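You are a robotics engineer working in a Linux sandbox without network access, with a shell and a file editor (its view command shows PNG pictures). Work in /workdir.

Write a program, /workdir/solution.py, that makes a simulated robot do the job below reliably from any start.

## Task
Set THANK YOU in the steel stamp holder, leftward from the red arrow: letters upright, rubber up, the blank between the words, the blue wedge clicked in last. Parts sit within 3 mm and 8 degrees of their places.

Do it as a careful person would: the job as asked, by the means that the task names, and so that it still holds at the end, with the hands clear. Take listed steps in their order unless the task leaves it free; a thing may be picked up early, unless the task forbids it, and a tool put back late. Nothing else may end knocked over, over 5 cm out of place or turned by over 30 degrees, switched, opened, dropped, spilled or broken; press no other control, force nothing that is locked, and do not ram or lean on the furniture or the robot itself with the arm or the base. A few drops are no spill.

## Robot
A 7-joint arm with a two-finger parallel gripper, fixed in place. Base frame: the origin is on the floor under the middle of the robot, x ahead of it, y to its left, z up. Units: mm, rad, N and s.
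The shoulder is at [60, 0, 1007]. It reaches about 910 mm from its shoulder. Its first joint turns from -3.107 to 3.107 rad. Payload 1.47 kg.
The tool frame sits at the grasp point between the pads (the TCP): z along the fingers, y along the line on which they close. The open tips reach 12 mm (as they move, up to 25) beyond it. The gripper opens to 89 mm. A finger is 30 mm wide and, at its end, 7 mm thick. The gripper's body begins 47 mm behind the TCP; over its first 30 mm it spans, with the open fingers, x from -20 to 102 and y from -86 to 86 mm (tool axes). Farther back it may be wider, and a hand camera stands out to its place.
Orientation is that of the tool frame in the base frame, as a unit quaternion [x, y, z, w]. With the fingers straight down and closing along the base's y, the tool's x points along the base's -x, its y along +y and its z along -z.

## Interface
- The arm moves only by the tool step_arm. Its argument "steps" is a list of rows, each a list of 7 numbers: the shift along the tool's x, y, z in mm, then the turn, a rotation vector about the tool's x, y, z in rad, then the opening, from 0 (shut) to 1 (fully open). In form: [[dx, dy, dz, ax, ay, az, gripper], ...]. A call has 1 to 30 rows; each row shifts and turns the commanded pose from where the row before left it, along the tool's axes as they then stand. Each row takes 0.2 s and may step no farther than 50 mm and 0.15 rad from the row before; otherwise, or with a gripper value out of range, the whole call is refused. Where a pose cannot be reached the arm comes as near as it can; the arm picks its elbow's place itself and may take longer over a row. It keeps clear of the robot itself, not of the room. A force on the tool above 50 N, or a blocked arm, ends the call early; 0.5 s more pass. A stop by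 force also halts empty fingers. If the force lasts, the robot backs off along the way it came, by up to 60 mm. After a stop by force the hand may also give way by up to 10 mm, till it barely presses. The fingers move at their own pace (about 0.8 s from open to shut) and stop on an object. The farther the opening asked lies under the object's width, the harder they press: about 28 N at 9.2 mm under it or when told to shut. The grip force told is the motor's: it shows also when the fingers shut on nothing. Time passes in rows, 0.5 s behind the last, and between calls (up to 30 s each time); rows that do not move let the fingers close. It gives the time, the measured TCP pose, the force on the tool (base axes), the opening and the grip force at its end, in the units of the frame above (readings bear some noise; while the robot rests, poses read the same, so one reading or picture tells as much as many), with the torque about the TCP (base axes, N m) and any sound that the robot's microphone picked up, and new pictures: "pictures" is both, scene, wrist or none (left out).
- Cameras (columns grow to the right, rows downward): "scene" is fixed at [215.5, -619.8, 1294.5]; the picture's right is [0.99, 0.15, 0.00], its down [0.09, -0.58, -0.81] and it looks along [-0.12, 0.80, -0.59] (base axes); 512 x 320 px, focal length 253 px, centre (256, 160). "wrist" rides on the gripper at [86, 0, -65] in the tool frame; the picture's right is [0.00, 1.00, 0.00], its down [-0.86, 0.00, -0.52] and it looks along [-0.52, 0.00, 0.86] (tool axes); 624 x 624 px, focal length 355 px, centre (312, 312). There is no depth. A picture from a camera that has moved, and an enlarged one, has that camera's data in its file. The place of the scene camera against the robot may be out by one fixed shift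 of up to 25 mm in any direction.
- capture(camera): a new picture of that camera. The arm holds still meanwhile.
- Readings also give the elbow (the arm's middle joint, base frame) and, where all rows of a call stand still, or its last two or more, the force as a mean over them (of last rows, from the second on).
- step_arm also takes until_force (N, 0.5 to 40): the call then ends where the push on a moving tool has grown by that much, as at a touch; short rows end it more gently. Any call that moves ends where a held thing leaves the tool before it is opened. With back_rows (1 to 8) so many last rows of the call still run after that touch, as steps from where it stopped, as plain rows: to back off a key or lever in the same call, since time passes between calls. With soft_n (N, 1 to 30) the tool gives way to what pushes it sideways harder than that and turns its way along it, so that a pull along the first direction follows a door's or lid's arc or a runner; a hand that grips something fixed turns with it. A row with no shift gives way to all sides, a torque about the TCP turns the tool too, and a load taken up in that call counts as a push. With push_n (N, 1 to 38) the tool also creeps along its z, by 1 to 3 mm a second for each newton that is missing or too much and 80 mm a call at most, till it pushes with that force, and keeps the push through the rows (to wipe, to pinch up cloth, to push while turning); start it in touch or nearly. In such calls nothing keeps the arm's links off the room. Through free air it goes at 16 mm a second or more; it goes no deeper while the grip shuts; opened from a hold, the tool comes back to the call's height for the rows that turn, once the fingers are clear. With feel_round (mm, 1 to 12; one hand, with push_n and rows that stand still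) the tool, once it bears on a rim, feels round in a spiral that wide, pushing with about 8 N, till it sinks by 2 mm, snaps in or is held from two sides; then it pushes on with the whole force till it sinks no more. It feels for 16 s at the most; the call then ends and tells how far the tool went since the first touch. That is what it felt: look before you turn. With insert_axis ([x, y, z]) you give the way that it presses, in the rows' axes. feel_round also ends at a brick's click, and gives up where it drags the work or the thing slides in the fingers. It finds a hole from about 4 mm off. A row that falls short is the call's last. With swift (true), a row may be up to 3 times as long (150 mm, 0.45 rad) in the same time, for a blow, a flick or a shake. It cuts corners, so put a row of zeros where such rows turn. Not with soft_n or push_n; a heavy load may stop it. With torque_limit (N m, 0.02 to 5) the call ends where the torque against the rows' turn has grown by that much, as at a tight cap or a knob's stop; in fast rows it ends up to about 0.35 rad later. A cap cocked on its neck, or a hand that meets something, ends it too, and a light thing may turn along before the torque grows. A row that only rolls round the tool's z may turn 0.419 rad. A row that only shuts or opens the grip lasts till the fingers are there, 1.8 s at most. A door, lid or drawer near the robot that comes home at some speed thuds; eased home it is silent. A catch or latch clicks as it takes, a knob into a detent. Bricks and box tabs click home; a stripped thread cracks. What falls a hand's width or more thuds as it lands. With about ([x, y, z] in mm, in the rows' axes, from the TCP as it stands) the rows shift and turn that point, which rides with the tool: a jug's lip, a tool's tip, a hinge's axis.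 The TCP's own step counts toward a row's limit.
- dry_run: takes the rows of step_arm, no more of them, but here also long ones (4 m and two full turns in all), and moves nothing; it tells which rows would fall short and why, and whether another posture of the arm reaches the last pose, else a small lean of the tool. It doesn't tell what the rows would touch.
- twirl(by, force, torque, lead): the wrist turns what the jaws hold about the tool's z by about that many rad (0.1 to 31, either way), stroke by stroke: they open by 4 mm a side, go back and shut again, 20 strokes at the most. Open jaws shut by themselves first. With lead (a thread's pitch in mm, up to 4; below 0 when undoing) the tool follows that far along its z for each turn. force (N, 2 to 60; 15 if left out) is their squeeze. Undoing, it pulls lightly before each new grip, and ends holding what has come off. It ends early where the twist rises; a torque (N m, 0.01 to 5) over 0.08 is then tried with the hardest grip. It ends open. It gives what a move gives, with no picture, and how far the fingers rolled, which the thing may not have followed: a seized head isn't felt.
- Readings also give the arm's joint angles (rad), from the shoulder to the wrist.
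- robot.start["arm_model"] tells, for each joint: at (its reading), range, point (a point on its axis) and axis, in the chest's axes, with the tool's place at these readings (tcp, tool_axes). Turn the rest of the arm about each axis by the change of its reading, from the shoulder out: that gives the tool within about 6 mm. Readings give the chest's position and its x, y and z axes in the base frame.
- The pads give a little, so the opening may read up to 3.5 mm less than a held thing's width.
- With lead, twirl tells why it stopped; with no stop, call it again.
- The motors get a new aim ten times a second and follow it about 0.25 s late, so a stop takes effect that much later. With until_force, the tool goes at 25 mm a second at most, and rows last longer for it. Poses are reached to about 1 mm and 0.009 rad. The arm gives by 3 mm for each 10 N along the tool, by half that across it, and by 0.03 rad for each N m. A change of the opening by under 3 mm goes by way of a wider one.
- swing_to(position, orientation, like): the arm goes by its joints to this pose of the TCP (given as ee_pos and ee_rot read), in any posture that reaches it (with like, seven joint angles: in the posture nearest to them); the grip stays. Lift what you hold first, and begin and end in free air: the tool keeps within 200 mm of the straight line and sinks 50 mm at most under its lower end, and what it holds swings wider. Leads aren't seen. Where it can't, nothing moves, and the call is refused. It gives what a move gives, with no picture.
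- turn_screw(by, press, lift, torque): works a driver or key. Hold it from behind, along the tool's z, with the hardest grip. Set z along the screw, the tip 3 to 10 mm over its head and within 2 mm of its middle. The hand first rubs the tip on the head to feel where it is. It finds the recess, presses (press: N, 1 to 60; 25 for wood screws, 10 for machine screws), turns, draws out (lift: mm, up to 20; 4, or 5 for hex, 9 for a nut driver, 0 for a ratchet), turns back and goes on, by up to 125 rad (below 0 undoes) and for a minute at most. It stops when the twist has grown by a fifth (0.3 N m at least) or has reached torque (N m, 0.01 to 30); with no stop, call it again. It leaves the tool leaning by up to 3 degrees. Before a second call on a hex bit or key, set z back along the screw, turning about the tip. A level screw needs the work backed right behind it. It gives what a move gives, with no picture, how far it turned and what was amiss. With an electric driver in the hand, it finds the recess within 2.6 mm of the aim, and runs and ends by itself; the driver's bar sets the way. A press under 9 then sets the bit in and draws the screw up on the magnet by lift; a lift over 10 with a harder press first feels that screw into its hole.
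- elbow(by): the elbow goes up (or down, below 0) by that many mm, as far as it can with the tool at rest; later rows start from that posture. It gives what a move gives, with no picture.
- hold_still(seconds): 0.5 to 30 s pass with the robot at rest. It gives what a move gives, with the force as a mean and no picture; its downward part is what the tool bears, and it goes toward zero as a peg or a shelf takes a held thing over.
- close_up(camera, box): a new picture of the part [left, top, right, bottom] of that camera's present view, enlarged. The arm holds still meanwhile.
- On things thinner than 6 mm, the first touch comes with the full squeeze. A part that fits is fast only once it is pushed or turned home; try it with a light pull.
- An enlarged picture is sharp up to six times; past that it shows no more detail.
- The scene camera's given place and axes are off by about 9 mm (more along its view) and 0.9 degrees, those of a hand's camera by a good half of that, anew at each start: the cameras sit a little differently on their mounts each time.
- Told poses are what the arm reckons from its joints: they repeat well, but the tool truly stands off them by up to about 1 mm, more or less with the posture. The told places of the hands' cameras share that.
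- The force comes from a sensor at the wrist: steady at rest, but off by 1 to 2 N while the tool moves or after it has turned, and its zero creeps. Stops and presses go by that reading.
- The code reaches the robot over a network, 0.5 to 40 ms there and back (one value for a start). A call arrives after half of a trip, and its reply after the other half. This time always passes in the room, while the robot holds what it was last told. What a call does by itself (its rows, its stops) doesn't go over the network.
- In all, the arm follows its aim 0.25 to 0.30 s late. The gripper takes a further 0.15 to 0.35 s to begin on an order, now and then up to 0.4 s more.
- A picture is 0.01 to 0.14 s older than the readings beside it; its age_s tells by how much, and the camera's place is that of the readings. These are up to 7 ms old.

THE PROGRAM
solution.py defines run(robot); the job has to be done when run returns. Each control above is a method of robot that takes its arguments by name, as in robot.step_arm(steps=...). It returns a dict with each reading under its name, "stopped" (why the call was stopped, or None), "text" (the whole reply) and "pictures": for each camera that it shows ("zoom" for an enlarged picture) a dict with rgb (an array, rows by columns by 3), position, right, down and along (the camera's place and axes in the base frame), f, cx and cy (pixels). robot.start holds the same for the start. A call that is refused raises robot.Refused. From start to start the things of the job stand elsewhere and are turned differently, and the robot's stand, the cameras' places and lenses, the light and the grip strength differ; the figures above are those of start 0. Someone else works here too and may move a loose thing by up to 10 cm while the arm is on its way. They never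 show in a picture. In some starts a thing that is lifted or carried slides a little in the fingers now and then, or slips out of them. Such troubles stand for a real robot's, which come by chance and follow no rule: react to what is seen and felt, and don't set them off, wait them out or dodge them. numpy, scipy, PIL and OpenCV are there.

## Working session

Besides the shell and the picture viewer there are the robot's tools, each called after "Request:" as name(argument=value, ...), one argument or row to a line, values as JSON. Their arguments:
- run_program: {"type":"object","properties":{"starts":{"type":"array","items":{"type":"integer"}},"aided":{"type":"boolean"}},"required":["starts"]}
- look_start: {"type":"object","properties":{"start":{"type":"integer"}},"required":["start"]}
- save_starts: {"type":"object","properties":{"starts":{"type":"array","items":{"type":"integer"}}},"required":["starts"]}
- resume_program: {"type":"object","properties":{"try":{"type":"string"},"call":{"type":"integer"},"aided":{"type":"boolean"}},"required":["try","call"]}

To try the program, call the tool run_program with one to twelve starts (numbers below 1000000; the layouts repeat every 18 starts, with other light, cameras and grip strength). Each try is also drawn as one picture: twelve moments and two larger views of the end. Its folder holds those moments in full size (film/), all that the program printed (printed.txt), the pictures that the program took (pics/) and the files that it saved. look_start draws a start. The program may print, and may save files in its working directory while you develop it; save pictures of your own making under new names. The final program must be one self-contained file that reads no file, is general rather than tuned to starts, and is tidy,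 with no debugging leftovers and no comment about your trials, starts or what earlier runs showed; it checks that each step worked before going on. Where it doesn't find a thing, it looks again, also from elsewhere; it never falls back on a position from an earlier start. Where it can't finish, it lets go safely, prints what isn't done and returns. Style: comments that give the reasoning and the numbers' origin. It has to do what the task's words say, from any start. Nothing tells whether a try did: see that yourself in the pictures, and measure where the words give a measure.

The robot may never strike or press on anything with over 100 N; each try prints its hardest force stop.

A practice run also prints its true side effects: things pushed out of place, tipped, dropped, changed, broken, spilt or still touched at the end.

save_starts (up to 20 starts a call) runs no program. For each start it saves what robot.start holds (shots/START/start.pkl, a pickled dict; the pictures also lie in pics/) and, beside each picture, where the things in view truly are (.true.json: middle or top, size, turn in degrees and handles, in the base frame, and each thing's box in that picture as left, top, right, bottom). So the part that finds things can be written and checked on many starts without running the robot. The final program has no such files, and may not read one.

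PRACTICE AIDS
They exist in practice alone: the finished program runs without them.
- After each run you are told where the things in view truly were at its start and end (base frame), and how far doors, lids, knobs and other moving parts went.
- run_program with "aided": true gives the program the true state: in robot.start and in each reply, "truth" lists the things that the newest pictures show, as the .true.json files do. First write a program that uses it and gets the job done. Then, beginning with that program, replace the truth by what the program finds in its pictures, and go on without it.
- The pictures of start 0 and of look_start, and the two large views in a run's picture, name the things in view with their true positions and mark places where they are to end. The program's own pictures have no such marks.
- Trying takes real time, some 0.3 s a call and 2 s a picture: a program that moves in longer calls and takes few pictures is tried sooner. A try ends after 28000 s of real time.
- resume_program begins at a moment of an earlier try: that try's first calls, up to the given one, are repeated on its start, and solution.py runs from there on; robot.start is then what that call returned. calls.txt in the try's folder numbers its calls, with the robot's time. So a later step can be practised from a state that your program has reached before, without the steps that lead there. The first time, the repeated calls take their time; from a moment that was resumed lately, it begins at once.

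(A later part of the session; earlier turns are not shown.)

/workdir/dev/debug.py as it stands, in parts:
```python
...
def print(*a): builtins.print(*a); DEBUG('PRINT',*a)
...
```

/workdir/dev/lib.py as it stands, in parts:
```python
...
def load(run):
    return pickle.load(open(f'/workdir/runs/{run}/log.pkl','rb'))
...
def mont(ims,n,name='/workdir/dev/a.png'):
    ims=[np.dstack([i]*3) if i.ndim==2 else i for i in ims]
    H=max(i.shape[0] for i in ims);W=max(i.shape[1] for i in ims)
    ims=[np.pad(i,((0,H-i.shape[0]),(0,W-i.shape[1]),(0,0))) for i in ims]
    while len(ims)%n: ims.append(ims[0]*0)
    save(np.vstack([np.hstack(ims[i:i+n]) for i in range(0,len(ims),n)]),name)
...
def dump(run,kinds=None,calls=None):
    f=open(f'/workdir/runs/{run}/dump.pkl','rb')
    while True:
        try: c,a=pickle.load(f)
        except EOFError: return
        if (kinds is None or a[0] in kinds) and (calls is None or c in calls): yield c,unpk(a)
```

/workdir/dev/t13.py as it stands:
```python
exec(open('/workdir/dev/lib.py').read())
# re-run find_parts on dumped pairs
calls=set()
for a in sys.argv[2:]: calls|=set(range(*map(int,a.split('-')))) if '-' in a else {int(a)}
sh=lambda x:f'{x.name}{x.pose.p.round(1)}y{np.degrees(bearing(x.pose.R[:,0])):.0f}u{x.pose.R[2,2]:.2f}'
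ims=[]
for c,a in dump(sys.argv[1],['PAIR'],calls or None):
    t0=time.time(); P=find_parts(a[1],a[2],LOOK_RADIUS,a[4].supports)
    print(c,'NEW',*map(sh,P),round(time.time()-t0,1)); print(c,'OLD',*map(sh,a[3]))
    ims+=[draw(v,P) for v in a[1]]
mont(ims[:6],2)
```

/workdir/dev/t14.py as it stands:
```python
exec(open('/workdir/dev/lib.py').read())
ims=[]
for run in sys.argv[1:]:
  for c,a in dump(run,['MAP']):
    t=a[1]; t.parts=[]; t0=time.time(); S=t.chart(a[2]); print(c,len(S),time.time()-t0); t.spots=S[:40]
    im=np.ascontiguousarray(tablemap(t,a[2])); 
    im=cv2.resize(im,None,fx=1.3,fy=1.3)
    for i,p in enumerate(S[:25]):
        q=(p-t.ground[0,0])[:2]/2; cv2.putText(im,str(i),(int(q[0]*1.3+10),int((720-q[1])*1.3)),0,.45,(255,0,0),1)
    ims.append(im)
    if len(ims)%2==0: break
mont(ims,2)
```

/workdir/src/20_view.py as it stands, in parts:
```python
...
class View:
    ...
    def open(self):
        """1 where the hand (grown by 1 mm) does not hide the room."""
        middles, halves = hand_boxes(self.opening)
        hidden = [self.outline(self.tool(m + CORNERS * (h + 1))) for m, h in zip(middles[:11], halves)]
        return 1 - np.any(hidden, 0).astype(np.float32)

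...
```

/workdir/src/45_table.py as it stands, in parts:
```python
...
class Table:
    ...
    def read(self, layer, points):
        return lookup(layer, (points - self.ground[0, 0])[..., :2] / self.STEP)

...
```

```bash
cd /workdir && cat src/*.py dev/debug.py > solution.py; cat > dev/log.sh <<'EOF'
#!/bin/bash
# compact log of a run
grep -v "true\|\] letter\|fits\|\] blank \[\|\] wedge \[\|\] print\|\] ends\|\] rack" /workdir/runs/$1/dbg.txt | sed 's/  */ /g; s/u1.00//g; s/\[ /[/g' | cut -c1-${2:-170}
EOF
chmod +x dev/log.sh
```

```text
(no output)
```

Request:
run_program(
  starts=[6,7],
  aided=true,
)

```text
start 6: the program ran to its end; ended at 1063 s after 809 calls; force stops 0; side effects: none; picture: runs/016_start6/film.png
truly, at the start (base frame, mm): letter t block middle [468.0, 251.0, 777.0], turned -119.0 degrees; letter h block middle [472.0, 197.0, 777.0], turned -57.0 degrees; letter a block middle [498.0, 300.0, 777.0], turned -165.0 degrees; letter n block middle [803.0, 93.0, 777.0], turned -38.0 degrees; letter k block middle [776.0, 58.0, 777.0], turned -132.0 degrees; blank stamp block middle [581.0, 85.0, 776.0], turned 48.0 degrees; letter y block middle [658.0, 13.0, 777.0], turned 36.0 degrees; letter o block middle [407.0, 331.0, 777.0], turned 150.0 degrees; letter u block middle [693.0, -16.0, 777.0], turned 12.0 degrees; blue wedge middle [816.0, 128.0, 767.0], turned 35.0 degrees; letter f block middle [546.0, 215.0, 785.0], turned -45.0 degrees; letter e block middle [658.0, 191.0, 785.0], turned -45.0 degrees; letter stamp rack middle [658.0, 191.0, 767.0], turned -45.0 degrees; letter l block middle [667.0, 269.0, 785.0], turned -45.0 degrees; steel stamp holder middle [488.0, 417.0, 769.0], turned -45.0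 degrees
truly, at the end (base frame, mm): letter t block middle [549.0, 364.0, 783.0], turned -45.0 degrees; letter h block middle [536.0, 377.0, 783.0], turned -45.0 degrees; letter a block middle [524.0, 390.0, 783.0], turned -45.0 degrees; letter n block middle [511.0, 402.0, 783.0], turned -45.0 degrees; letter k block middle [498.0, 415.0, 783.0], turned -45.0 degrees; blank stamp block middle [486.0, 428.0, 782.0], turned -45.0 degrees; letter y block middle [473.0, 440.0, 783.0], turned -45.0 degrees; letter o block middle [407.0, 331.0, 777.0], turned 150.0 degrees; letter u block middle [693.0, -16.0, 777.0], turned 12.0 degrees; blue wedge middle [816.0, 128.0, 767.0], turned 35.0 degrees
truly, parts that move: inner tile bottom flap turns from 180 (shut) to 0 (open) degrees: 12.1 at the start, 12.1 to 12.1 on the way, 12.1 at the end; inner tile left flap turns from 180 (shut) to 0 (open) degrees: 16.1 at the start, 16.1 to 16.1 on the way, 16.1 at the end; outer tile bottom flap turns from 180 (shut) to 0 (open) degrees: 10.1 at the start, 10.1 to 10.1 on the way, 10.1 at the end; inner tile right flap turns from 180 (shut) to 0 (open) degrees: 28.1 at the start, 28.1 to 28.1 on the way, 28.1 at the end; outer tile left flap turns from 180 (shut) to 0 (open) degrees: 9.1 at the start, 9.1 to 9.1 on the way, 9.1 at the end; outer tile right flap turns from 180 (shut) to 0 (open) degrees: 14.1 at the start, 14.1 to 14.1 on the way, 14.1 at the end; inner tile top flap turns from 180 (shut) to 0 (open) degrees: 34 at the start, 34 to 34 on the way, 34 at the end
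Looking again: a move fell short (stopped in row 15: the held thing left the tool; the commanded pose is now the measured one).
Looking again: blank is not found.
Looking again: blank is not found.
Looking again: blank is not found.
Looking again: blank is not found.
Looking again: blank is not found.
Looking again: blank is not found.
Looking again: blank is not found.
Looking again: blank is not found.
Not finished: too many steps failed.  Not set: blank, O, U, wedge.

start 7: the program ran to its end; ended at 2512 s after 1885 calls; force stops 0; side effects: none; picture: runs/016_start7/film.png
truly, at the start (base frame, mm): letter t block middle [432.0, 239.0, 777.0], turned -157.0 degrees; letter h block middle [528.0, 281.0, 769.0], turned 129.0 degrees; letter a block middle [471.0, 69.0, 777.0], turned 23.0 degrees; letter n block middle [543.0, 77.0, 785.0], turned -45.0 degrees; letter k block middle [590.0, -55.0, 777.0], turned 92.0 degrees; blank stamp block middle [504.0, 37.0, 776.0], turned -42.0 degrees; letter y block middle [650.0, -69.0, 777.0], turned 129.0 degrees; letter o block middle [535.0, -10.0, 777.0], turned -29.0 degrees; letter u block middle [735.0, 42.0, 777.0], turned -159.0 degrees; blue wedge middle [720.0, -40.0, 778.0], turned 79.0 degrees; steel stamp holder middle [417.0, 347.0, 769.0], turned -45.0 degrees; letter f block middle [475.0, 144.0, 785.0], turned -45.0 degrees
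truly, at the end (base frame, mm): letter t block middle [484.0, 287.0, 783.0], turned -45.0 degrees; letter h block middle [471.0, 299.0, 783.0], turned -45.0 degrees; letter a block middle [458.0, 312.0, 783.0], turned -45.0 degrees; letter n block middle [446.0, 325.0, 783.0], turned -45.0 degrees; letter k block middle [433.0, 337.0, 783.0], turned -45.0 degrees; blank stamp block middle [420.0, 350.0, 782.0], turned -45.0 degrees; letter y block middle [408.0, 363.0, 783.0], turned -45.0 degrees; letter o block middle [395.0, 376.0, 783.0], turned -45.0 degrees; letter u block middle [382.0, 388.0, 783.0], turned -45.0 degrees; blue wedge middle [720.0, -40.0, 778.0], turned 79.0 degrees
truly, parts that move: inner tile bottom flap turns from 180 (shut) to 0 (open) degrees: 12.1 at the start, 12.1 to 12.1 on the way, 12.1 at the end; inner tile left flap turns from 180 (shut) to 0 (open) degrees: 16.1 at the start, 16.1 to 16.1 on the way, 16.1 at the end; outer tile bottom flap turns from 180 (shut) to 0 (open) degrees: 10.1 at the start, 10.1 to 10.1 on the way, 10.1 at the end; inner tile right flap turns from 180 (shut) to 0 (open) degrees: 28.1 at the start, 28.1 to 28.1 on the way, 28.1 at the end; inner tile top flap turns from 180 (shut) to 0 (open) degrees: 34 at the start, 34 to 34 on the way, 34 at the end; outer tile top flap turns from 180 (shut) to 0 (open) degrees: 30.1 at the start, 30.1 to 30.1 on the way, 30.1 at the end; outer tile right flap turns from 180 (shut) to 0 (open) degrees: 14.1 at the start, 14.1 to 14.1 on the way, 14.1 at the end; outer tile left flap turns from 180 (shut) to 0 (open) degrees: 9.1 at the start, 9.1 to 9.1 on the way, 9.1 at the end
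Looking again: H is not where it was.
Looking again: the holder is not where it was.
Looking again: blank is not found.
Looking again: blank is not found.
Looking again: blank is not found.
Looking again: blank is not found.
Looking again: blank is not found.
Looking again: blank is not found.
Looking again: blank is not found.
Looking again: blank is not found.
Looking again: blank is not found.
Looking again: blank is not found.
Looking again: blank is not found.
Looking again: blank is not found.
Looking again: blank is not found.
Looking again: blank is not found.
Looking again: blank is not found.
Looking again: blank is not found.
Looking again: blank is not found.
Looking again: blank is not found.
Not finished: too many steps failed.  Not set: blank, wedge.
```

```bash
cd /workdir; dev/log.sh 016_start6 150 | sed -n '14,200p' | awk '/blank is not found/{n++} n<1' | grep -v "PAIR\|ROOM"; grep -A12 "left the tool" runs/016_start6/dbg.txt | head -20 | cut -c1-150
```

```text
[73] MOVE T True 22.00 34.00 0.00 [-9. 0. 25.2] [549.17 362.68 782.14]
[76] GLANCE T[467.7 250.6 776.1]y-120 [0.57 -0.99 -0. ] [0. 0. -0.06] 0.98 33.90
[83] LABEL [-1.04 -0.1 0. ] -45.70
[84] HAND T[536.6 334.4 847.7]y-46 [0.08 -0.3 0.18] 0.11 22.00
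[88] ENTER 0 [-4.1 0.05 -0.56] 0.00 -0.30 0.60 
[90] SLIDE [-0.42 -0.19 0.54] True
[97] ROW T [-0.26 0.16 0. ]
[101] MOVE H True 22.00 34.00 0.00 [9. 0. 25.2] [535.07 376.26 782.14]
[104] GLANCE H[471.4 197. 776.1]y122 [-1.68 -0.17 0. ] [0. 0. -0.25] 1.00 34.30
[111] LABEL [-0.26 -0.45 0. ] -45.65
[112] HAND H[460.1 411.9 847.8]y134 [-0.56 0.35 0.26] 1.53 22.00
[116] ENTER 0 [-3.88 0.7 -0.15] -0.20 -0.30 0.90 
[118] SLIDE [-0.13 0.39 0.65] True
[125] ROW H [-0.52 -0.23 0. ] T [-0.21 -0.06 0. ]
[129] MOVE A True 22.00 34.00 0.00 [-9. 0. 25.2] [523.16 388.83 782.14]
[132] GLANCE A[496.8 299.8 776.1]y-166 [-1.97 -0.93 -0.01] [0. 0. -0.58] 0.98 33.90
[139] LABEL [0.05 0.69 0. ] -45.72
[140] HAND A[535.7 333.3 848.3]y-45 [-0.11 -0.55 0.05] -0.06 22.00
[144] ENTER 0 [-4.34 -0.53 0.16] -0.40 -0.50 0.20 
[146] SLIDE [-1.65 -0.35 1.46] True
[147] SLIDE [-0.66 -0.48 1.46] True
[154] ROW H [-0.07 -0.16 0. ] T [-0.01 0.05 0. ] A [-0.23 0. 0. ]
[158] MOVE N True 22.00 28.00 14.00 [7.8 0. 31.13] [511.57 401.28 782.14]
[161] GLANCE N[802.6 92.5 776.1]y-39 [-0.23 -0.77 -0.06] [0. 0. -0.21] 0.99 28.00
[168] LABEL [-1.72 -1.55 0. ] -45.67
[169] HAND N[448.5 424.5 830.4]y-46 [0.1 0.4 0.03] -0.34 22.00
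[173] ENTER 0 [-4.36 0.68 0.05] -0.20 -0.10 0.40 
[175] SLIDE [-0.26 0.72 1.65] True
[182] ROW A [-0.11 -0.05 0. ] H [-0.08 -0.23 0. ] T [-0.04 -0.06 0. ] N [-0.14 -0.27 0. ]
[186] MOVE K True 22.00 34.00 -14.00 [13.16 0. 25.91] [497.73 414.54 782.14]
[189] GLANCE K[776.8 57.8 776.1]y-133 [-1.5 -0.05 0.38] [0. 0. 0.06] 1.00 34.30
[195] STOP step_arm stopped in row 15: the held thing left the tool; the commanded pose is now the measured one
[195] PRINT Looking again: a move fell short (stopped in row 15: the held thing left the tool; the commanded pose is now the measured one).
[206] MAP 33
[230] MOVE K True 22.00 34.00 0.00 [-9. 0. 25.2] [495.96 415.08 782.14]
[233] GLANCE K[611.3 239.2 790.1]y-88 [0.21 -0.17 -0. ] [0. 0. -0.23] 0.97 33.90
[240] LABEL [1.86 1.87 0. ] -45.61
[241] HAND K[519.1 349.2 848.2]y-46 [-0.06 -0.43 0.07] 0.19 22.00
[245] ENTER 0 [-3.98 0.73 12.05] -0.10 0.00 0.40 
[247] ENTER 0.80 [-3.62 -0.61 -0.15] -0.40 -0.40 0.30 
[249] SLIDE [-2.63 -0.46 1.35] True
[250] SLIDE [-0.08 -0.43 1.55] True
[257] ROW N [-0.11 -0.25 0. ] A [-0.08 -0.07 0. ] H [-0.03 -0.33 0. ] T [-0.01 -0.26 0. ] K [-0.26 0.2 0. ]
[261] MOVE blank True 22.00 34.00 0.00 [-9. 0. 26.2] [485.7 427.85 781.14]
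[264] GLANCE blank[581.2 85.1 775.1]y47 [-1.65 0.57 -0. ] [0. 0. -0.12] 1.00 33.60
[272] LABEL [0.18 0.55 0. ] -45.66
[273] HAND blank[509.3 363.3 847.7]y-46 [-0.71 -0.45 -0.4 ] 0.13 22.00
[277] ENTER 0 [-4.09 0.5 12.63] -0.10 -0.30 0.80 
[279] ENTER 0.80 [-4.16 0.71 12.73] -0.20 -0.40 1.20 
[281] ENTER -0.80 [-3.72 -1.27 0.93] -0.30 -0.10 0.60 
[283] SLIDE [-0.54 -0.88 2.53] True
[284] SLIDE [0.31 -1.15 2.33] False
[295] MOVE Y True 22.00 34.00 0.00 [9. 0. 25.2] [473.7 439.81 782.14]
[298] GLANCE Y[658.1 12.8 776.1]y35 [0.42 -0.49 -0. ] [0. 0. 0.05] 0.97 33.60
[305] LABEL [-1.12 -0.95 0. ] -45.58
[306] HAND Y[421.8 451.6 848.1]y-46 [-0.04 0.34 0.06] 0.68 22.00
[310] ENTER 0 [-4.6 0.21 0.13] -0.40 -0.20 0.70 
[312] SLIDE [0. -0.09 1.13] True
[319] ROW N [-0.15 -0.3 0. ] A [-0.16 -0.04 0. ] K [-0.1 0.02 0. ] Y [-0.26 -0.32 0. ] H [-0.95 -0.52 0. ] T [-1.75 0.31 0. ]
[195] STOP step_arm stopped in row 15: the held thing left the tool; the commanded pose is now the measured one
[195]    true letter k block 612.00 240.00 791.00 -87.00 0
[195] PRINT Looking again: a move fell short (stopped in row 15: the held thing left the tool; the commanded pose is now the measured one).
[206] rack [655.92 189.43   2.36] 2.289654
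[206] MAP 33
[210] letter [522.13 389.34 759.14] A 0.96 Y 0.80 U 0.67
[210] letter [535.13 375.34 759.14] H 0.96 N 0.76 H 0.72
[210] letter [546.13 364.34 759.14] T 0.96 Y 0.69 L 0.69
[210] letter [509.13 405.34 759.14] N 0.96 H 0.79 Y 0.69
[210] PAIR   [521.13 389.34 759.14] A[523.1 388.8 782.1]y-46u1.00 H[535.6 375.8 782.1]y134u1.00 T[548.3 363.1 782.1]y-46u1.00 N[510.2 401.5 782.1]y134
[214] PAIR   [458.21 453.69 759.14]  
[218] letter [613.22 238.68 759.14] K 0.95 T 0.57 A 0.49
[218] blank [663.22 263.68 759.14] 1.11 0.91 0.88 0.84 0.82 0.79 0.78 0.75 1.07 [-0.03 -0.02  1.  ] [ 0.2  -0.49 -0.54] [1.   0.61] [0.88 0.57] [1.   
[218] PAIR   [613.22 240.68 759.14] K[611.9 238.7 790.1]y-88u1.00 block[668.  267.  783.1]y134u1.00 
[222] blank [428.22 145.35 759.14] 0.66 0.61 0.39 -0.62 0.85 [-0.99  0.1  -0.07] [-3.26  4.5   4.01] [0.92 0.1 ] [0.5  0.09] [0.89 0.37] [0.53 0.1 ]
```

```bash
cd /workdir && dev/log.sh 016_start7 150 | awk '/blank is not found/{n++} n<1' | grep -v "ROOM\|SLIDE\|LABEL" | head -90
```

```text
[16] CAL 7 [-1.4 -1.14 3.35] [-3.1 -1.83 -0.12] [417.35 345.13 768.23] 0.20
[27] MAP 87
[31] PAIR [526.89 276.66 759.23] block[529. 278.7 768.2]y129u0.00 
[35] PAIR [734.89 40.66 759.23] U[735.1 40.1 776.2]y-159 
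[39] PAIR [482.89 82.66 759.23] A[471.4 68.1 776.2]y23 blank[504.1 35.5 775.2]y137 block[541.7 75.2 789.2]y136 
[43] PAIR [493.55 31.99 759.23] A[471.3 67.7 776.2]y22 blank[504. 35.1 775.2]y138 block[535. -12.2 775.2]y150 
[47] PAIR [695.55 -51.34 759.23] Y[649.8 -70.2 776.2]y129 wedge[720.2 -41. 777.2]y78 
[51] PAIR [430.89 238.66 759.23] T[432. 237.9 776.2]y-157 
[55] PAIR [628.89 -66.01 759.23] K[589.5 -56.1 776.2]y91 Y[649.7 -70.3 776.2]y129 
[59] PAIR [596.89 200.66 759.23] L[596.6 196.7 784.2]y-45 
[63] PAIR [472.89 144.66 759.23] F[475.2 142.6 784.2]y-45 
[67] PAIR [557.55 89.32 759.23] E[586.8 119.3 784.2]y-45 N[542.9 75.5 784.2]y135 
[71] PAIR [534.89 -13.34 759.23] O[534.9 -12.1 776.2]y-28 blank[503.8 35.2 775.2]y138 
[75] PAIR [434.89 38.66 759.23] A[470.7 68.1 776.2]y23 
[79] PAIR [432.03 237.87 759.23] T[432.1 237.8 776.2]y-157 
[79] MOVE T True 22.00 34.00 0.00 [-4.5 0. 25.2] [476.9 292.14 782.23]
[82] GLANCE T[431.3 238. 776.2]y-157 [-0.65 -0.56 -0. ] [0. 0. -0.15] 1.00 33.90
[90] HAND T[462.9 264.7 848.8]y-45 [-0.39 -0.26 -0.25] 0.42 21.80
[94] ENTER 0 [-3.96 0.13 0.39] 0.30 -0.20 0.40 
[103] PAIR [464.97 305.1 759.23] T[477.3 291.9 782.2]y-45 
[103] ROW T [-0.15 0.1 0. ]
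[107] PAIR [528.97 278.67 759.23] T[477.6 292.3 782.2]y-45 block[529.1 278.5 768.2]y129u0.00 
[107] MOVE block False 22.00 28.00 -28.00 [2.12 0. 29.18] [220.89 468.66 776.23]
[110] GLANCE block[528.3 280. 768.2]y129u0.00 [1.45 0.32 -0.77] [0. 0. 0.05] 0.95 28.10
[118] HAND block[221.7 467.8 839. ]y60 [-0.23 0.32 -0.29] 0.28 21.80
[120] DOWN [-0.68 -0.05 -0.49]
[127] PAIR [220.34 468.57 759.23] H[221. 467.4 776.2]y60 
[127] MOVE H True 22.00 34.00 0.00 [9. 0. 25.2] [464.63 304.49 782.23]
[130] GLANCE H[217.9 474.9 776.2]y64 [4.93 -6.43 0. ] [0. 0. 4.31] 0.03 33.90
[130] PRINT Looking again: H is not where it was.
[142] MAP 156
[146] PAIR [452.05 316.75 759.23] T[477.5 292.3 782.2]y-45 
[150] PAIR [388.43 380.41 759.23] 
[154] PAIR [248.89 516.66 759.23] H[247.3 518.4 776.2]y-120 
[158] PAIR [482.89 -39.34 759.23] O[534.8 -12.2 776.2]y-6 
[162] PAIR [418.89 48.66 759.23] A[471.1 68.1 776.2]y23 
[166] PAIR [247.33 518.39 759.23] H[247.7 518.1 776.2]y-120 
[166] MOVE H True 22.00 34.00 0.00 [9. -0. 25.2] [464.78 304.02 782.23]
[169] GLANCE H[247.7 518.4 776.2]y-120 [0.23 -0.18 0. ] [0. 0. -0.16] 0.92 33.50
[177] HAND H[390.6 337.4 847.3]y135 [0.31 0.78 1.05] 1.38 21.80
[181] ENTER 0 [-4.48 0.44 -0.81] -0.20 -0.50 0.50 
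[191] PAIR [464.55 304.52 759.23] H[465. 303.9 782.2]y-45 T[478.7 290.7 782.2]y-45 
[191] ROW H [-1.43 -0.25 0. ] T [-0.38 0.15 0. ]
[195] PAIR [471.12 68.12 759.23] A[471.3 67.8 776.2]y23 blank[504. 35.2 775.2]y138 
[195] MOVE A True 22.00 34.00 0.00 [9. 0. 25.2] [453.52 315.85 782.23]
[198] GLANCE A[471.3 68.5 776.2]y22 [0.29 -0.67 -0. ] [0. 0. -0.15] 0.97 33.50
[206] HAND A[391.6 337. 848.5]y-45 [0.37 0.2 0.24] 0.22 21.80
[210] ENTER 0 [-4.28 0.38 -0.17] -0.20 -0.20 0.20 
[220] PAIR [466.25 303.48 759.23] H[466.6 302.3 782.2]y-45 A[453.7 315.2 782.2]y-45 T[479.5 289.8 782.2]y-45 
[220] ROW H [-0.15 -0.31 0. ] A [-0.38 -0.22 0. ] T [-0.16 0.1 0. ]
[224] PAIR [542.95 75.51 759.23] N[543. 75. 784.2]y-45 blank[504. 35.3 775.2]y138 block[586.6 118.5 783.2]y134 
[224] MOVE N True 22.00 34.00 0.00 [9. 0. 25.2] [441.46 327.87 782.23]
[227] GLANCE N[542.9 75.5 784.2]y-45 [-0.43 -0.3 -0. ] [0. 0. -0.66] 1.00 33.90
[235] HAND N[388.4 340. 849.1]y-45 [-0.58 0.29 0.14] 1.44 21.80
[239] ENTER 0 [-4.12 0.22 -0.06] -0.10 0.00 0.50 
[248] PAIR [453.78 315.74 759.23] A[453.7 315.1 782.2]y-45 H[466.3 302.3 782.2]y135 N[440.7 328.1 782.2]y135 T[479.2 289.8 782.2]y-45 
[248] ROW A [-0.37 -0.14 0. ] H [-0.39 -0.21 0. ] N [-0.73 -0.15 0. ] T [-0.4 0.15 0. ]
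[252] PAIR [589.52 -56.14 759.23] K[589.6 -56.3 776.2]y92 block[649.9 -70.4 775.2]y128 
[252] MOVE K True 22.00 34.00 0.00 [9. 0. 25.2] [428.62 340.46 782.23]
[255] GLANCE K[589.9 -55.6 776.2]y92 [0.71 0.35 -0. ] [0. 0. -0.19] 1.00 33.90
[263] HAND K[376.6 350.3 846.5]y-45 [0.77 0.59 1.32] 1.37 21.80
[267] ENTER 0 [-4.3 0.15 -1.26] -0.10 -0.20 0.50 
[277] PAIR [441.46 328.08 759.23] N[441.2 327.9 782.2]y-45 A[453.9 315.1 782.2]y-45 H[466.6 302.3 782.2]y135 T[479.6 289.7 782.2]y-45 K[428.5 341. 782
[277] ROW N [-0.34 -0.12 0. ] A [-0.29 -0.15 0. ] H [-0.27 -0.18 0. ] T [-0.2 0.19 0. ] K [-0.63 0.05 0. ]
[281] PAIR [503.99 35.31 759.23] O[535.2 -12.3 776.2]y-29 blank[504.2 35.2 775.2]y138 
[281] MOVE blank True 22.00 34.00 0.00 [-9. 0. 26.2] [416.18 353.27 781.23]
[284] GLANCE blank[504.2 35.9 775.2]y138 [0.55 0.51 -0. ] [0. 0. 0.23] 1.00 33.90
[292] HAND blank[439. 289. 847.7]y135 [-0.03 -0.37 0.1 ] 0.07 21.80
[296] ENTER 0 [-3.93 -0.46 -0. ] -0.10 0.10 0.50 
[305] PAIR [429.07 341.73 759.23] N[441.5 327.8 782.2]y135 A[454.2 315. 782.2]y-45 H[466.9 302.2 782.2]y135 K[429. 340.6 782.2]y-45 blank[416.3 353.5 
[309] PAIR [586.59 118.46 759.23] E[586.8 119.1 784.2]y-45 
[313] PAIR [649.92 -70.43 759.23] Y[649.3 -70.7 776.2]y129 
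[313] MOVE Y True 22.00 34.00 0.00 [-9. 0. 25.2] [403.68 365.95 782.23]
[316] GLANCE Y[650. -69.8 776.2]y128 [-0.28 -1.1 -0. ] [0. 0. -0.4] 0.99 33.50
[324] HAND Y[427.8 300.3 849. ]y-45 [-0.69 -0.35 -0.23] 0.06 21.80
[328] ENTER 0 [-3.41 -0.09 0.51] 0.00 -0.40 0.50 
[338] PAIR [416.25 354.13 759.23] N[442.8 325.7 782.2]y-45 A[455.5 312.9 782.2]y-45 K[430.2 338.5 782.2]y-45 Y[404.6 364.2 782.2]y-45 
[338] PRINT Looking again: the holder is not where it was.
[349] MAP 138
[353] PAIR [442.87 326.25 759.23] N[443.2 326.1 782.2]y-45 A[455.9 313.3 782.2]y-45 H[468.6 300.5 782.2]y-45 T[481.6 288. 782.2]y-45 Y[404.9 364.6 782
[357] PAIR [392.38 376.85 759.23] K[430.4 338.7 782.2]y-45 Y[404.8 364.4 782.2]y-45 
[361] PAIR [408.89 48.66 759.23] 
[365] PAIR [944.22 85.32 759.23] 
[369] PAIR [453.55 769.32 759.23] 
[373] PAIR [744.22 363.99 759.23] 
[377] PAIR [100.89 350.66 759.23] 
[381] PAIR [808.89 226.66 759.23] 
[385] PAIR [222.89 819.32 759.23] 
[388] REFUSED swing_to it found no way there; nothing moved
[391] PAIR [12.89 328.66 759.23] 
```

```bash
cd /workdir && python dev/t13.py 016_start6 319 | sed 's/  */ /g;s/array//g' | cut -c1-220; cp dev/a.png dev/b.png; python dev/t13.py 016_start7 357 | sed 's/  */ /g;s/array//g' | cut -c1-220; python dev/t14.py 016_start7
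```

```text
 letter [509.81 401.06 759.14] [('N', 0.947), ('H', 0.772), ('Y', 0.675)]
 letter [521.81 389.06 759.14] [('A', 0.951), ('Y', 0.788), ('U', 0.663)]
 letter [500.81 411.06 759.14] [('K', 0.952), ('L', 0.759), ('T', 0.704)]
 letter [472.81 440.06 759.14] [('Y', 0.953), ('A', 0.742), ('T', 0.668)]
319 NEW N[510.6 400.9 782.1]y-46u1.00 A[523.3 388.2 782.1]y-46u1.00 K[498.3 414. 782.1]y-46u1.00 Y[472.8 439.7 782.1]y-46u1.00 3.0
319 OLD N[510.6 400.9 782.1]y-46u1.00 A[523.3 388.2 782.1]y-46u1.00 K[498.3 414. 782.1]y-46u1.00 Y[472.8 439.7 782.1]y-46u1.00
 letter [431.38 336.85 759.23] [('K', 0.979), ('L', 0.785), ('T', 0.728)]
 letter [405.38 364.85 759.23] [('Y', 0.985), ('A', 0.774), ('T', 0.688)]
357 NEW K[430.4 338.7 782.2]y-45u1.00 Y[404.8 364.4 782.2]y-45u1.00 1.9
357 OLD K[430.4 338.7 782.2]y-45u1.00 Y[404.8 364.4 782.2]y-45u1.00
     rack [586.56 118.81   2.35] 2.2996056
27 87 1.7413945198059082
     rack [586.53 118.9    2.36] 2.3151093
142 167 1.9038231372833252
```

View /workdir/dev/b.png

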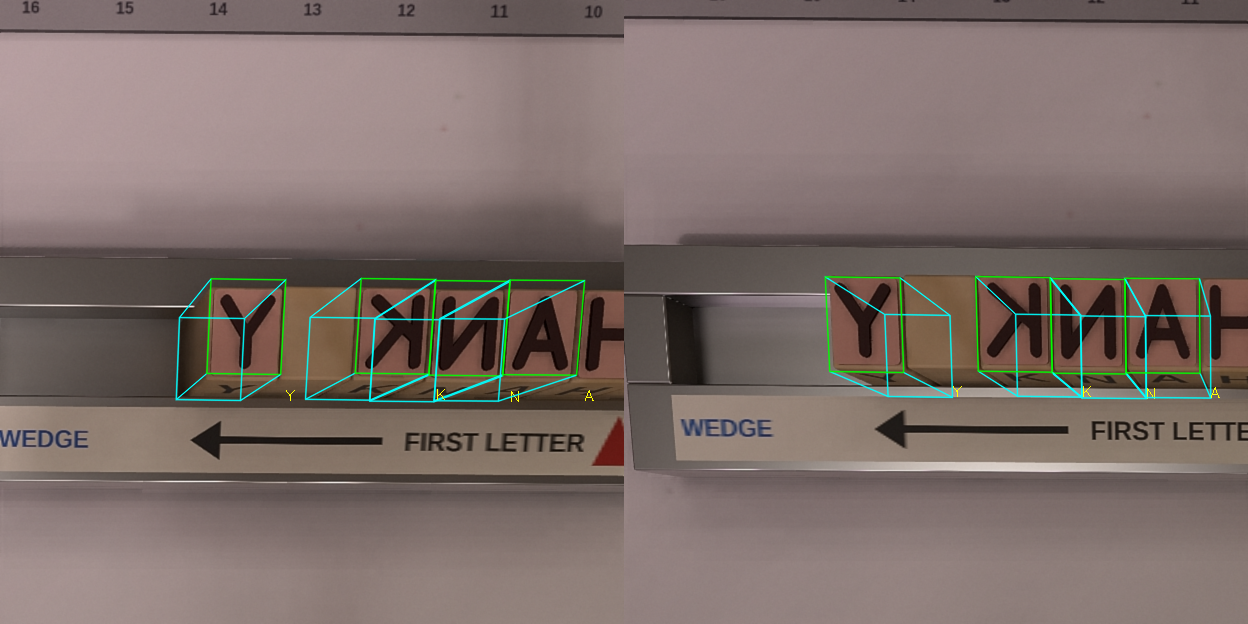

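View /workdir/dev/a.png

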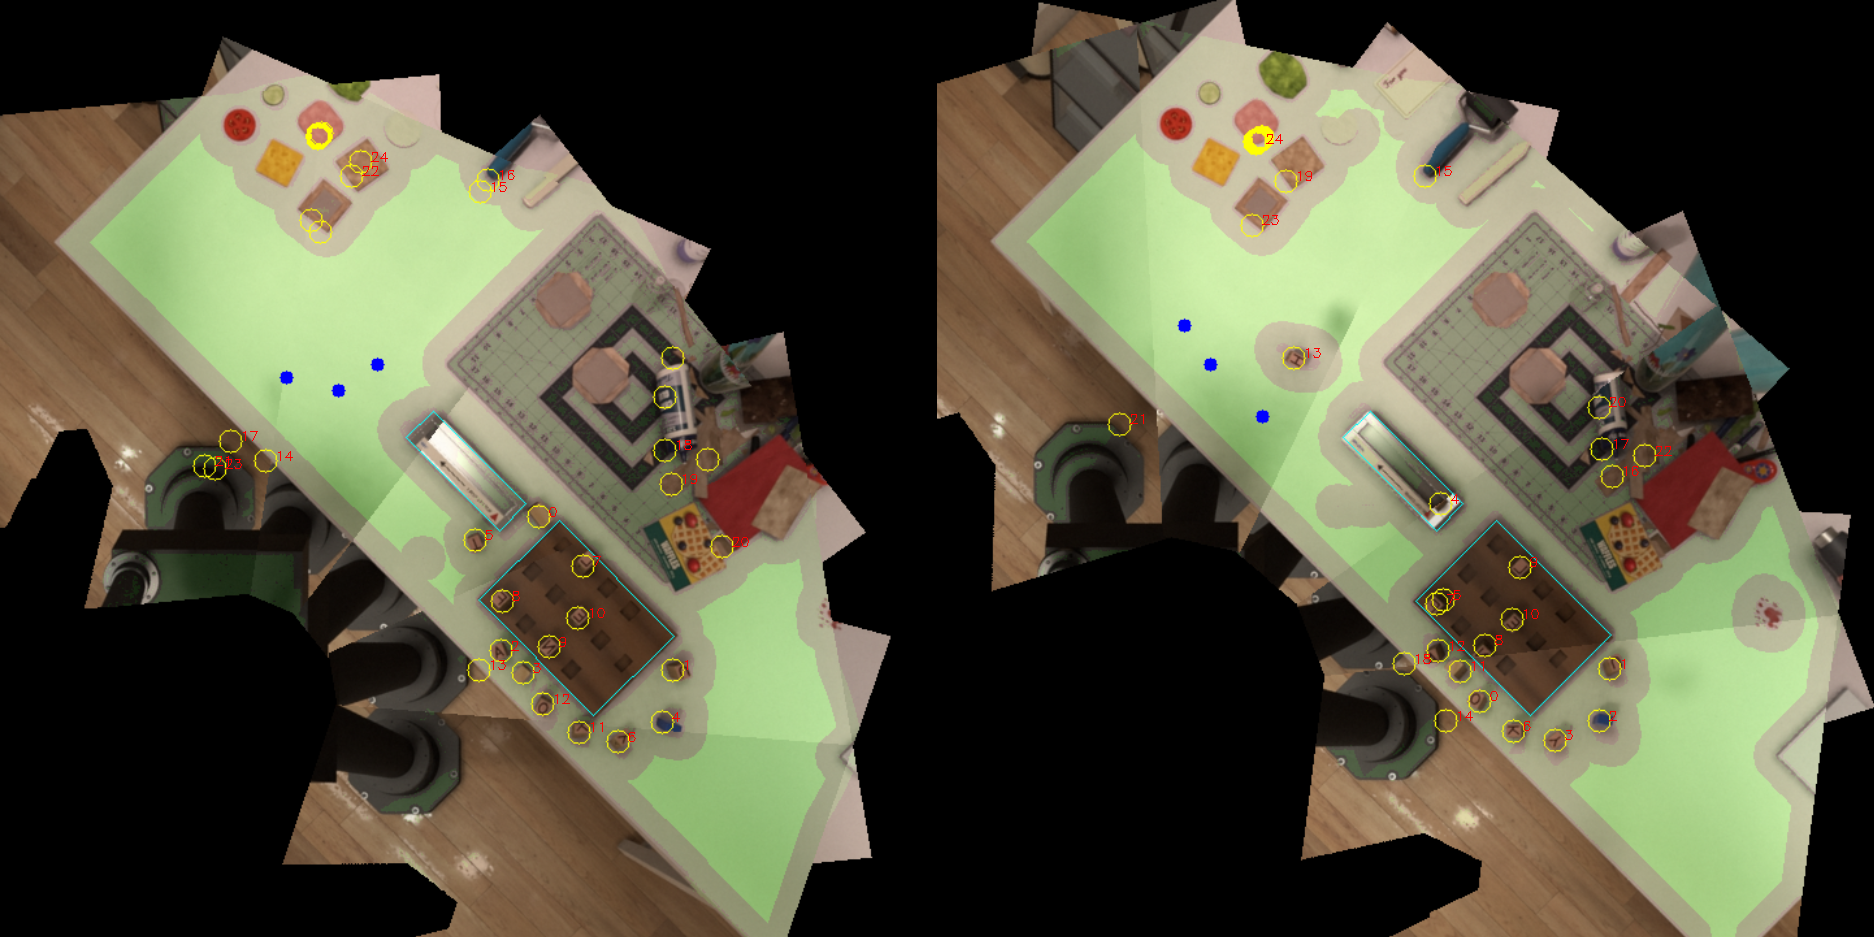

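```bash
cd /workdir && for r in 012_start6 015_start6 016_start6 016_start7; do for l in "letter h" "letter n" "letter o" "blank"; do grep "true $l" runs/$r/dbg.txt | tail -1; done; done; ls runs/016_start7/film | tail -5; ls runs/016_start7/pics | head -30
```

```text
[131]    true letter h block 535.00 378.00 783.00 135.00 0
[1]    true letter n block 803.00 93.00 777.00 -38.00 0
[1]    true letter o block 407.00 331.00 777.00 150.00 0
[1]    true blank stamp block 581.00 85.00 776.00 48.00 0
[151]    true letter h block 536.00 377.00 783.00 -46.00 0
[1]    true letter n block 803.00 93.00 777.00 -38.00 0
[1]    true letter o block 407.00 331.00 777.00 150.00 0
[1]    true blank stamp block 581.00 85.00 776.00 48.00 0
[147]    true letter h block 536.00 377.00 783.00 -45.00 0
[284]    true letter n block 511.00 402.00 783.00 -45.00 0
[1]    true letter o block 407.00 331.00 777.00 150.00 0
[285]    true blank stamp block 486.00 428.00 782.00 -45.00 0
[1260]    true letter h block 471.00 299.00 783.00 -45.00 0
[1261]    true letter n block 446.00 325.00 783.00 -45.00 0
[1261]    true letter o block 395.00 376.00 783.00 -45.00 0
[1261]    true blank stamp block 420.00 350.00 782.00 -45.00 0
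07_1112s.png
08_1383s.png
09_1703s.png
10_2330s.png
11_2512s.png
000_scene.json
000_scene.png
000_wrist.json
000_wrist.png
002_wrist.json
002_wrist.png
005_zoom.json
005_zoom.png
007_zoom.json
007_zoom.png
009_zoom.json
009_zoom.png
012_zoom.json
012_zoom.png
015_zoom.json
015_zoom.png
017_zoom.json
017_zoom.png
019_zoom.json
019_zoom.png
023_wrist.json
023_wrist.png
025_wrist.json
025_wrist.png
027_wrist.json
027_wrist.png
029_wrist.json
029_wrist.png
032_wrist.json
032_wrist.png
```

```bash
cd /workdir && python - <<'EOF'
exec(open('/workdir/dev/lib.py').read())
ims=[]
for run,c in (('012_start6',165),('016_start6',154)):
    for _,a in dump(run,['PAIR'],{c}):
        for v in a[1][:1]: ims.append(cv2.resize(255*(v.rgb[230:480,150:480]/255)**.6,None,fx=2.5,fy=2.5,interpolation=cv2.INTER_CUBIC))
mont(ims,2)
EOF
cat start0/pics/000_scene.json; ls start0 start0/pics shots/3/pics; python -c "
import json;d=json.load(open('/workdir/shots/3/pics/000_wrist.true.json'));print(json.dumps(d)[:900])"
```

```text
{"position": [215.5, -619.8, 1294.5], "right": [0.989, 0.1476, 0.0], "down": [0.0869, -0.5824, -0.8082], "along": [-0.1193, 0.7994, -0.5888], "f": 253.3, "cx": 256.0, "cy": 160.0, "age_s": 0.017}shots/3/pics:
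000_scene.json
000_scene.png
000_scene.true.json
000_wrist.json
000_wrist.png
000_wrist.true.json

start0:
pics

start0/pics:
000_scene.json
000_scene.png
000_wrist.json
000_wrist.png
{"time_s": 0.0, "things": [{"name": "letter t block", "centre": [651.0, -6.0, 777.0], "size": [18.0, 22.0, 34.0], "yaw": 112.0, "tilt": 0, "foot_top_z": [760.0, 794.0], "box": [34, 362, 65, 392]}, {"name": "letter h block", "centre": [526.0, 76.0, 769.0], "size": [18.0, 22.0, 34.0], "yaw": 143.0, "tilt": 90, "foot_top_z": [760.0, 778.0], "box": [67, 283, 104, 310]}, {"name": "letter a block", "centre": [550.0, 53.0, 777.0], "size": [18.0, 22.0, 34.0], "yaw": 107.0, "tilt": 0, "foot_top_z": [760.0, 794.0], "box": [51, 303, 88, 331]}, {"name": "letter n block", "centre": [480.0, 128.0, 777.0], "size": [18.0, 22.0, 34.0], "yaw": -112.0, "tilt": 0, "foot_top_z": [760.0, 794.0], "box": [99, 248, 130, 280]}, {"name": "letter k block", "centre": [763.0, 43.0, 777.0], "size": [18.0, 22.0, 34.0], "yaw": 112.0, "tilt": 0, "foot_top_z": [760.0, 794.0]}, {"name": "blank stamp block", "centre": [806.
```

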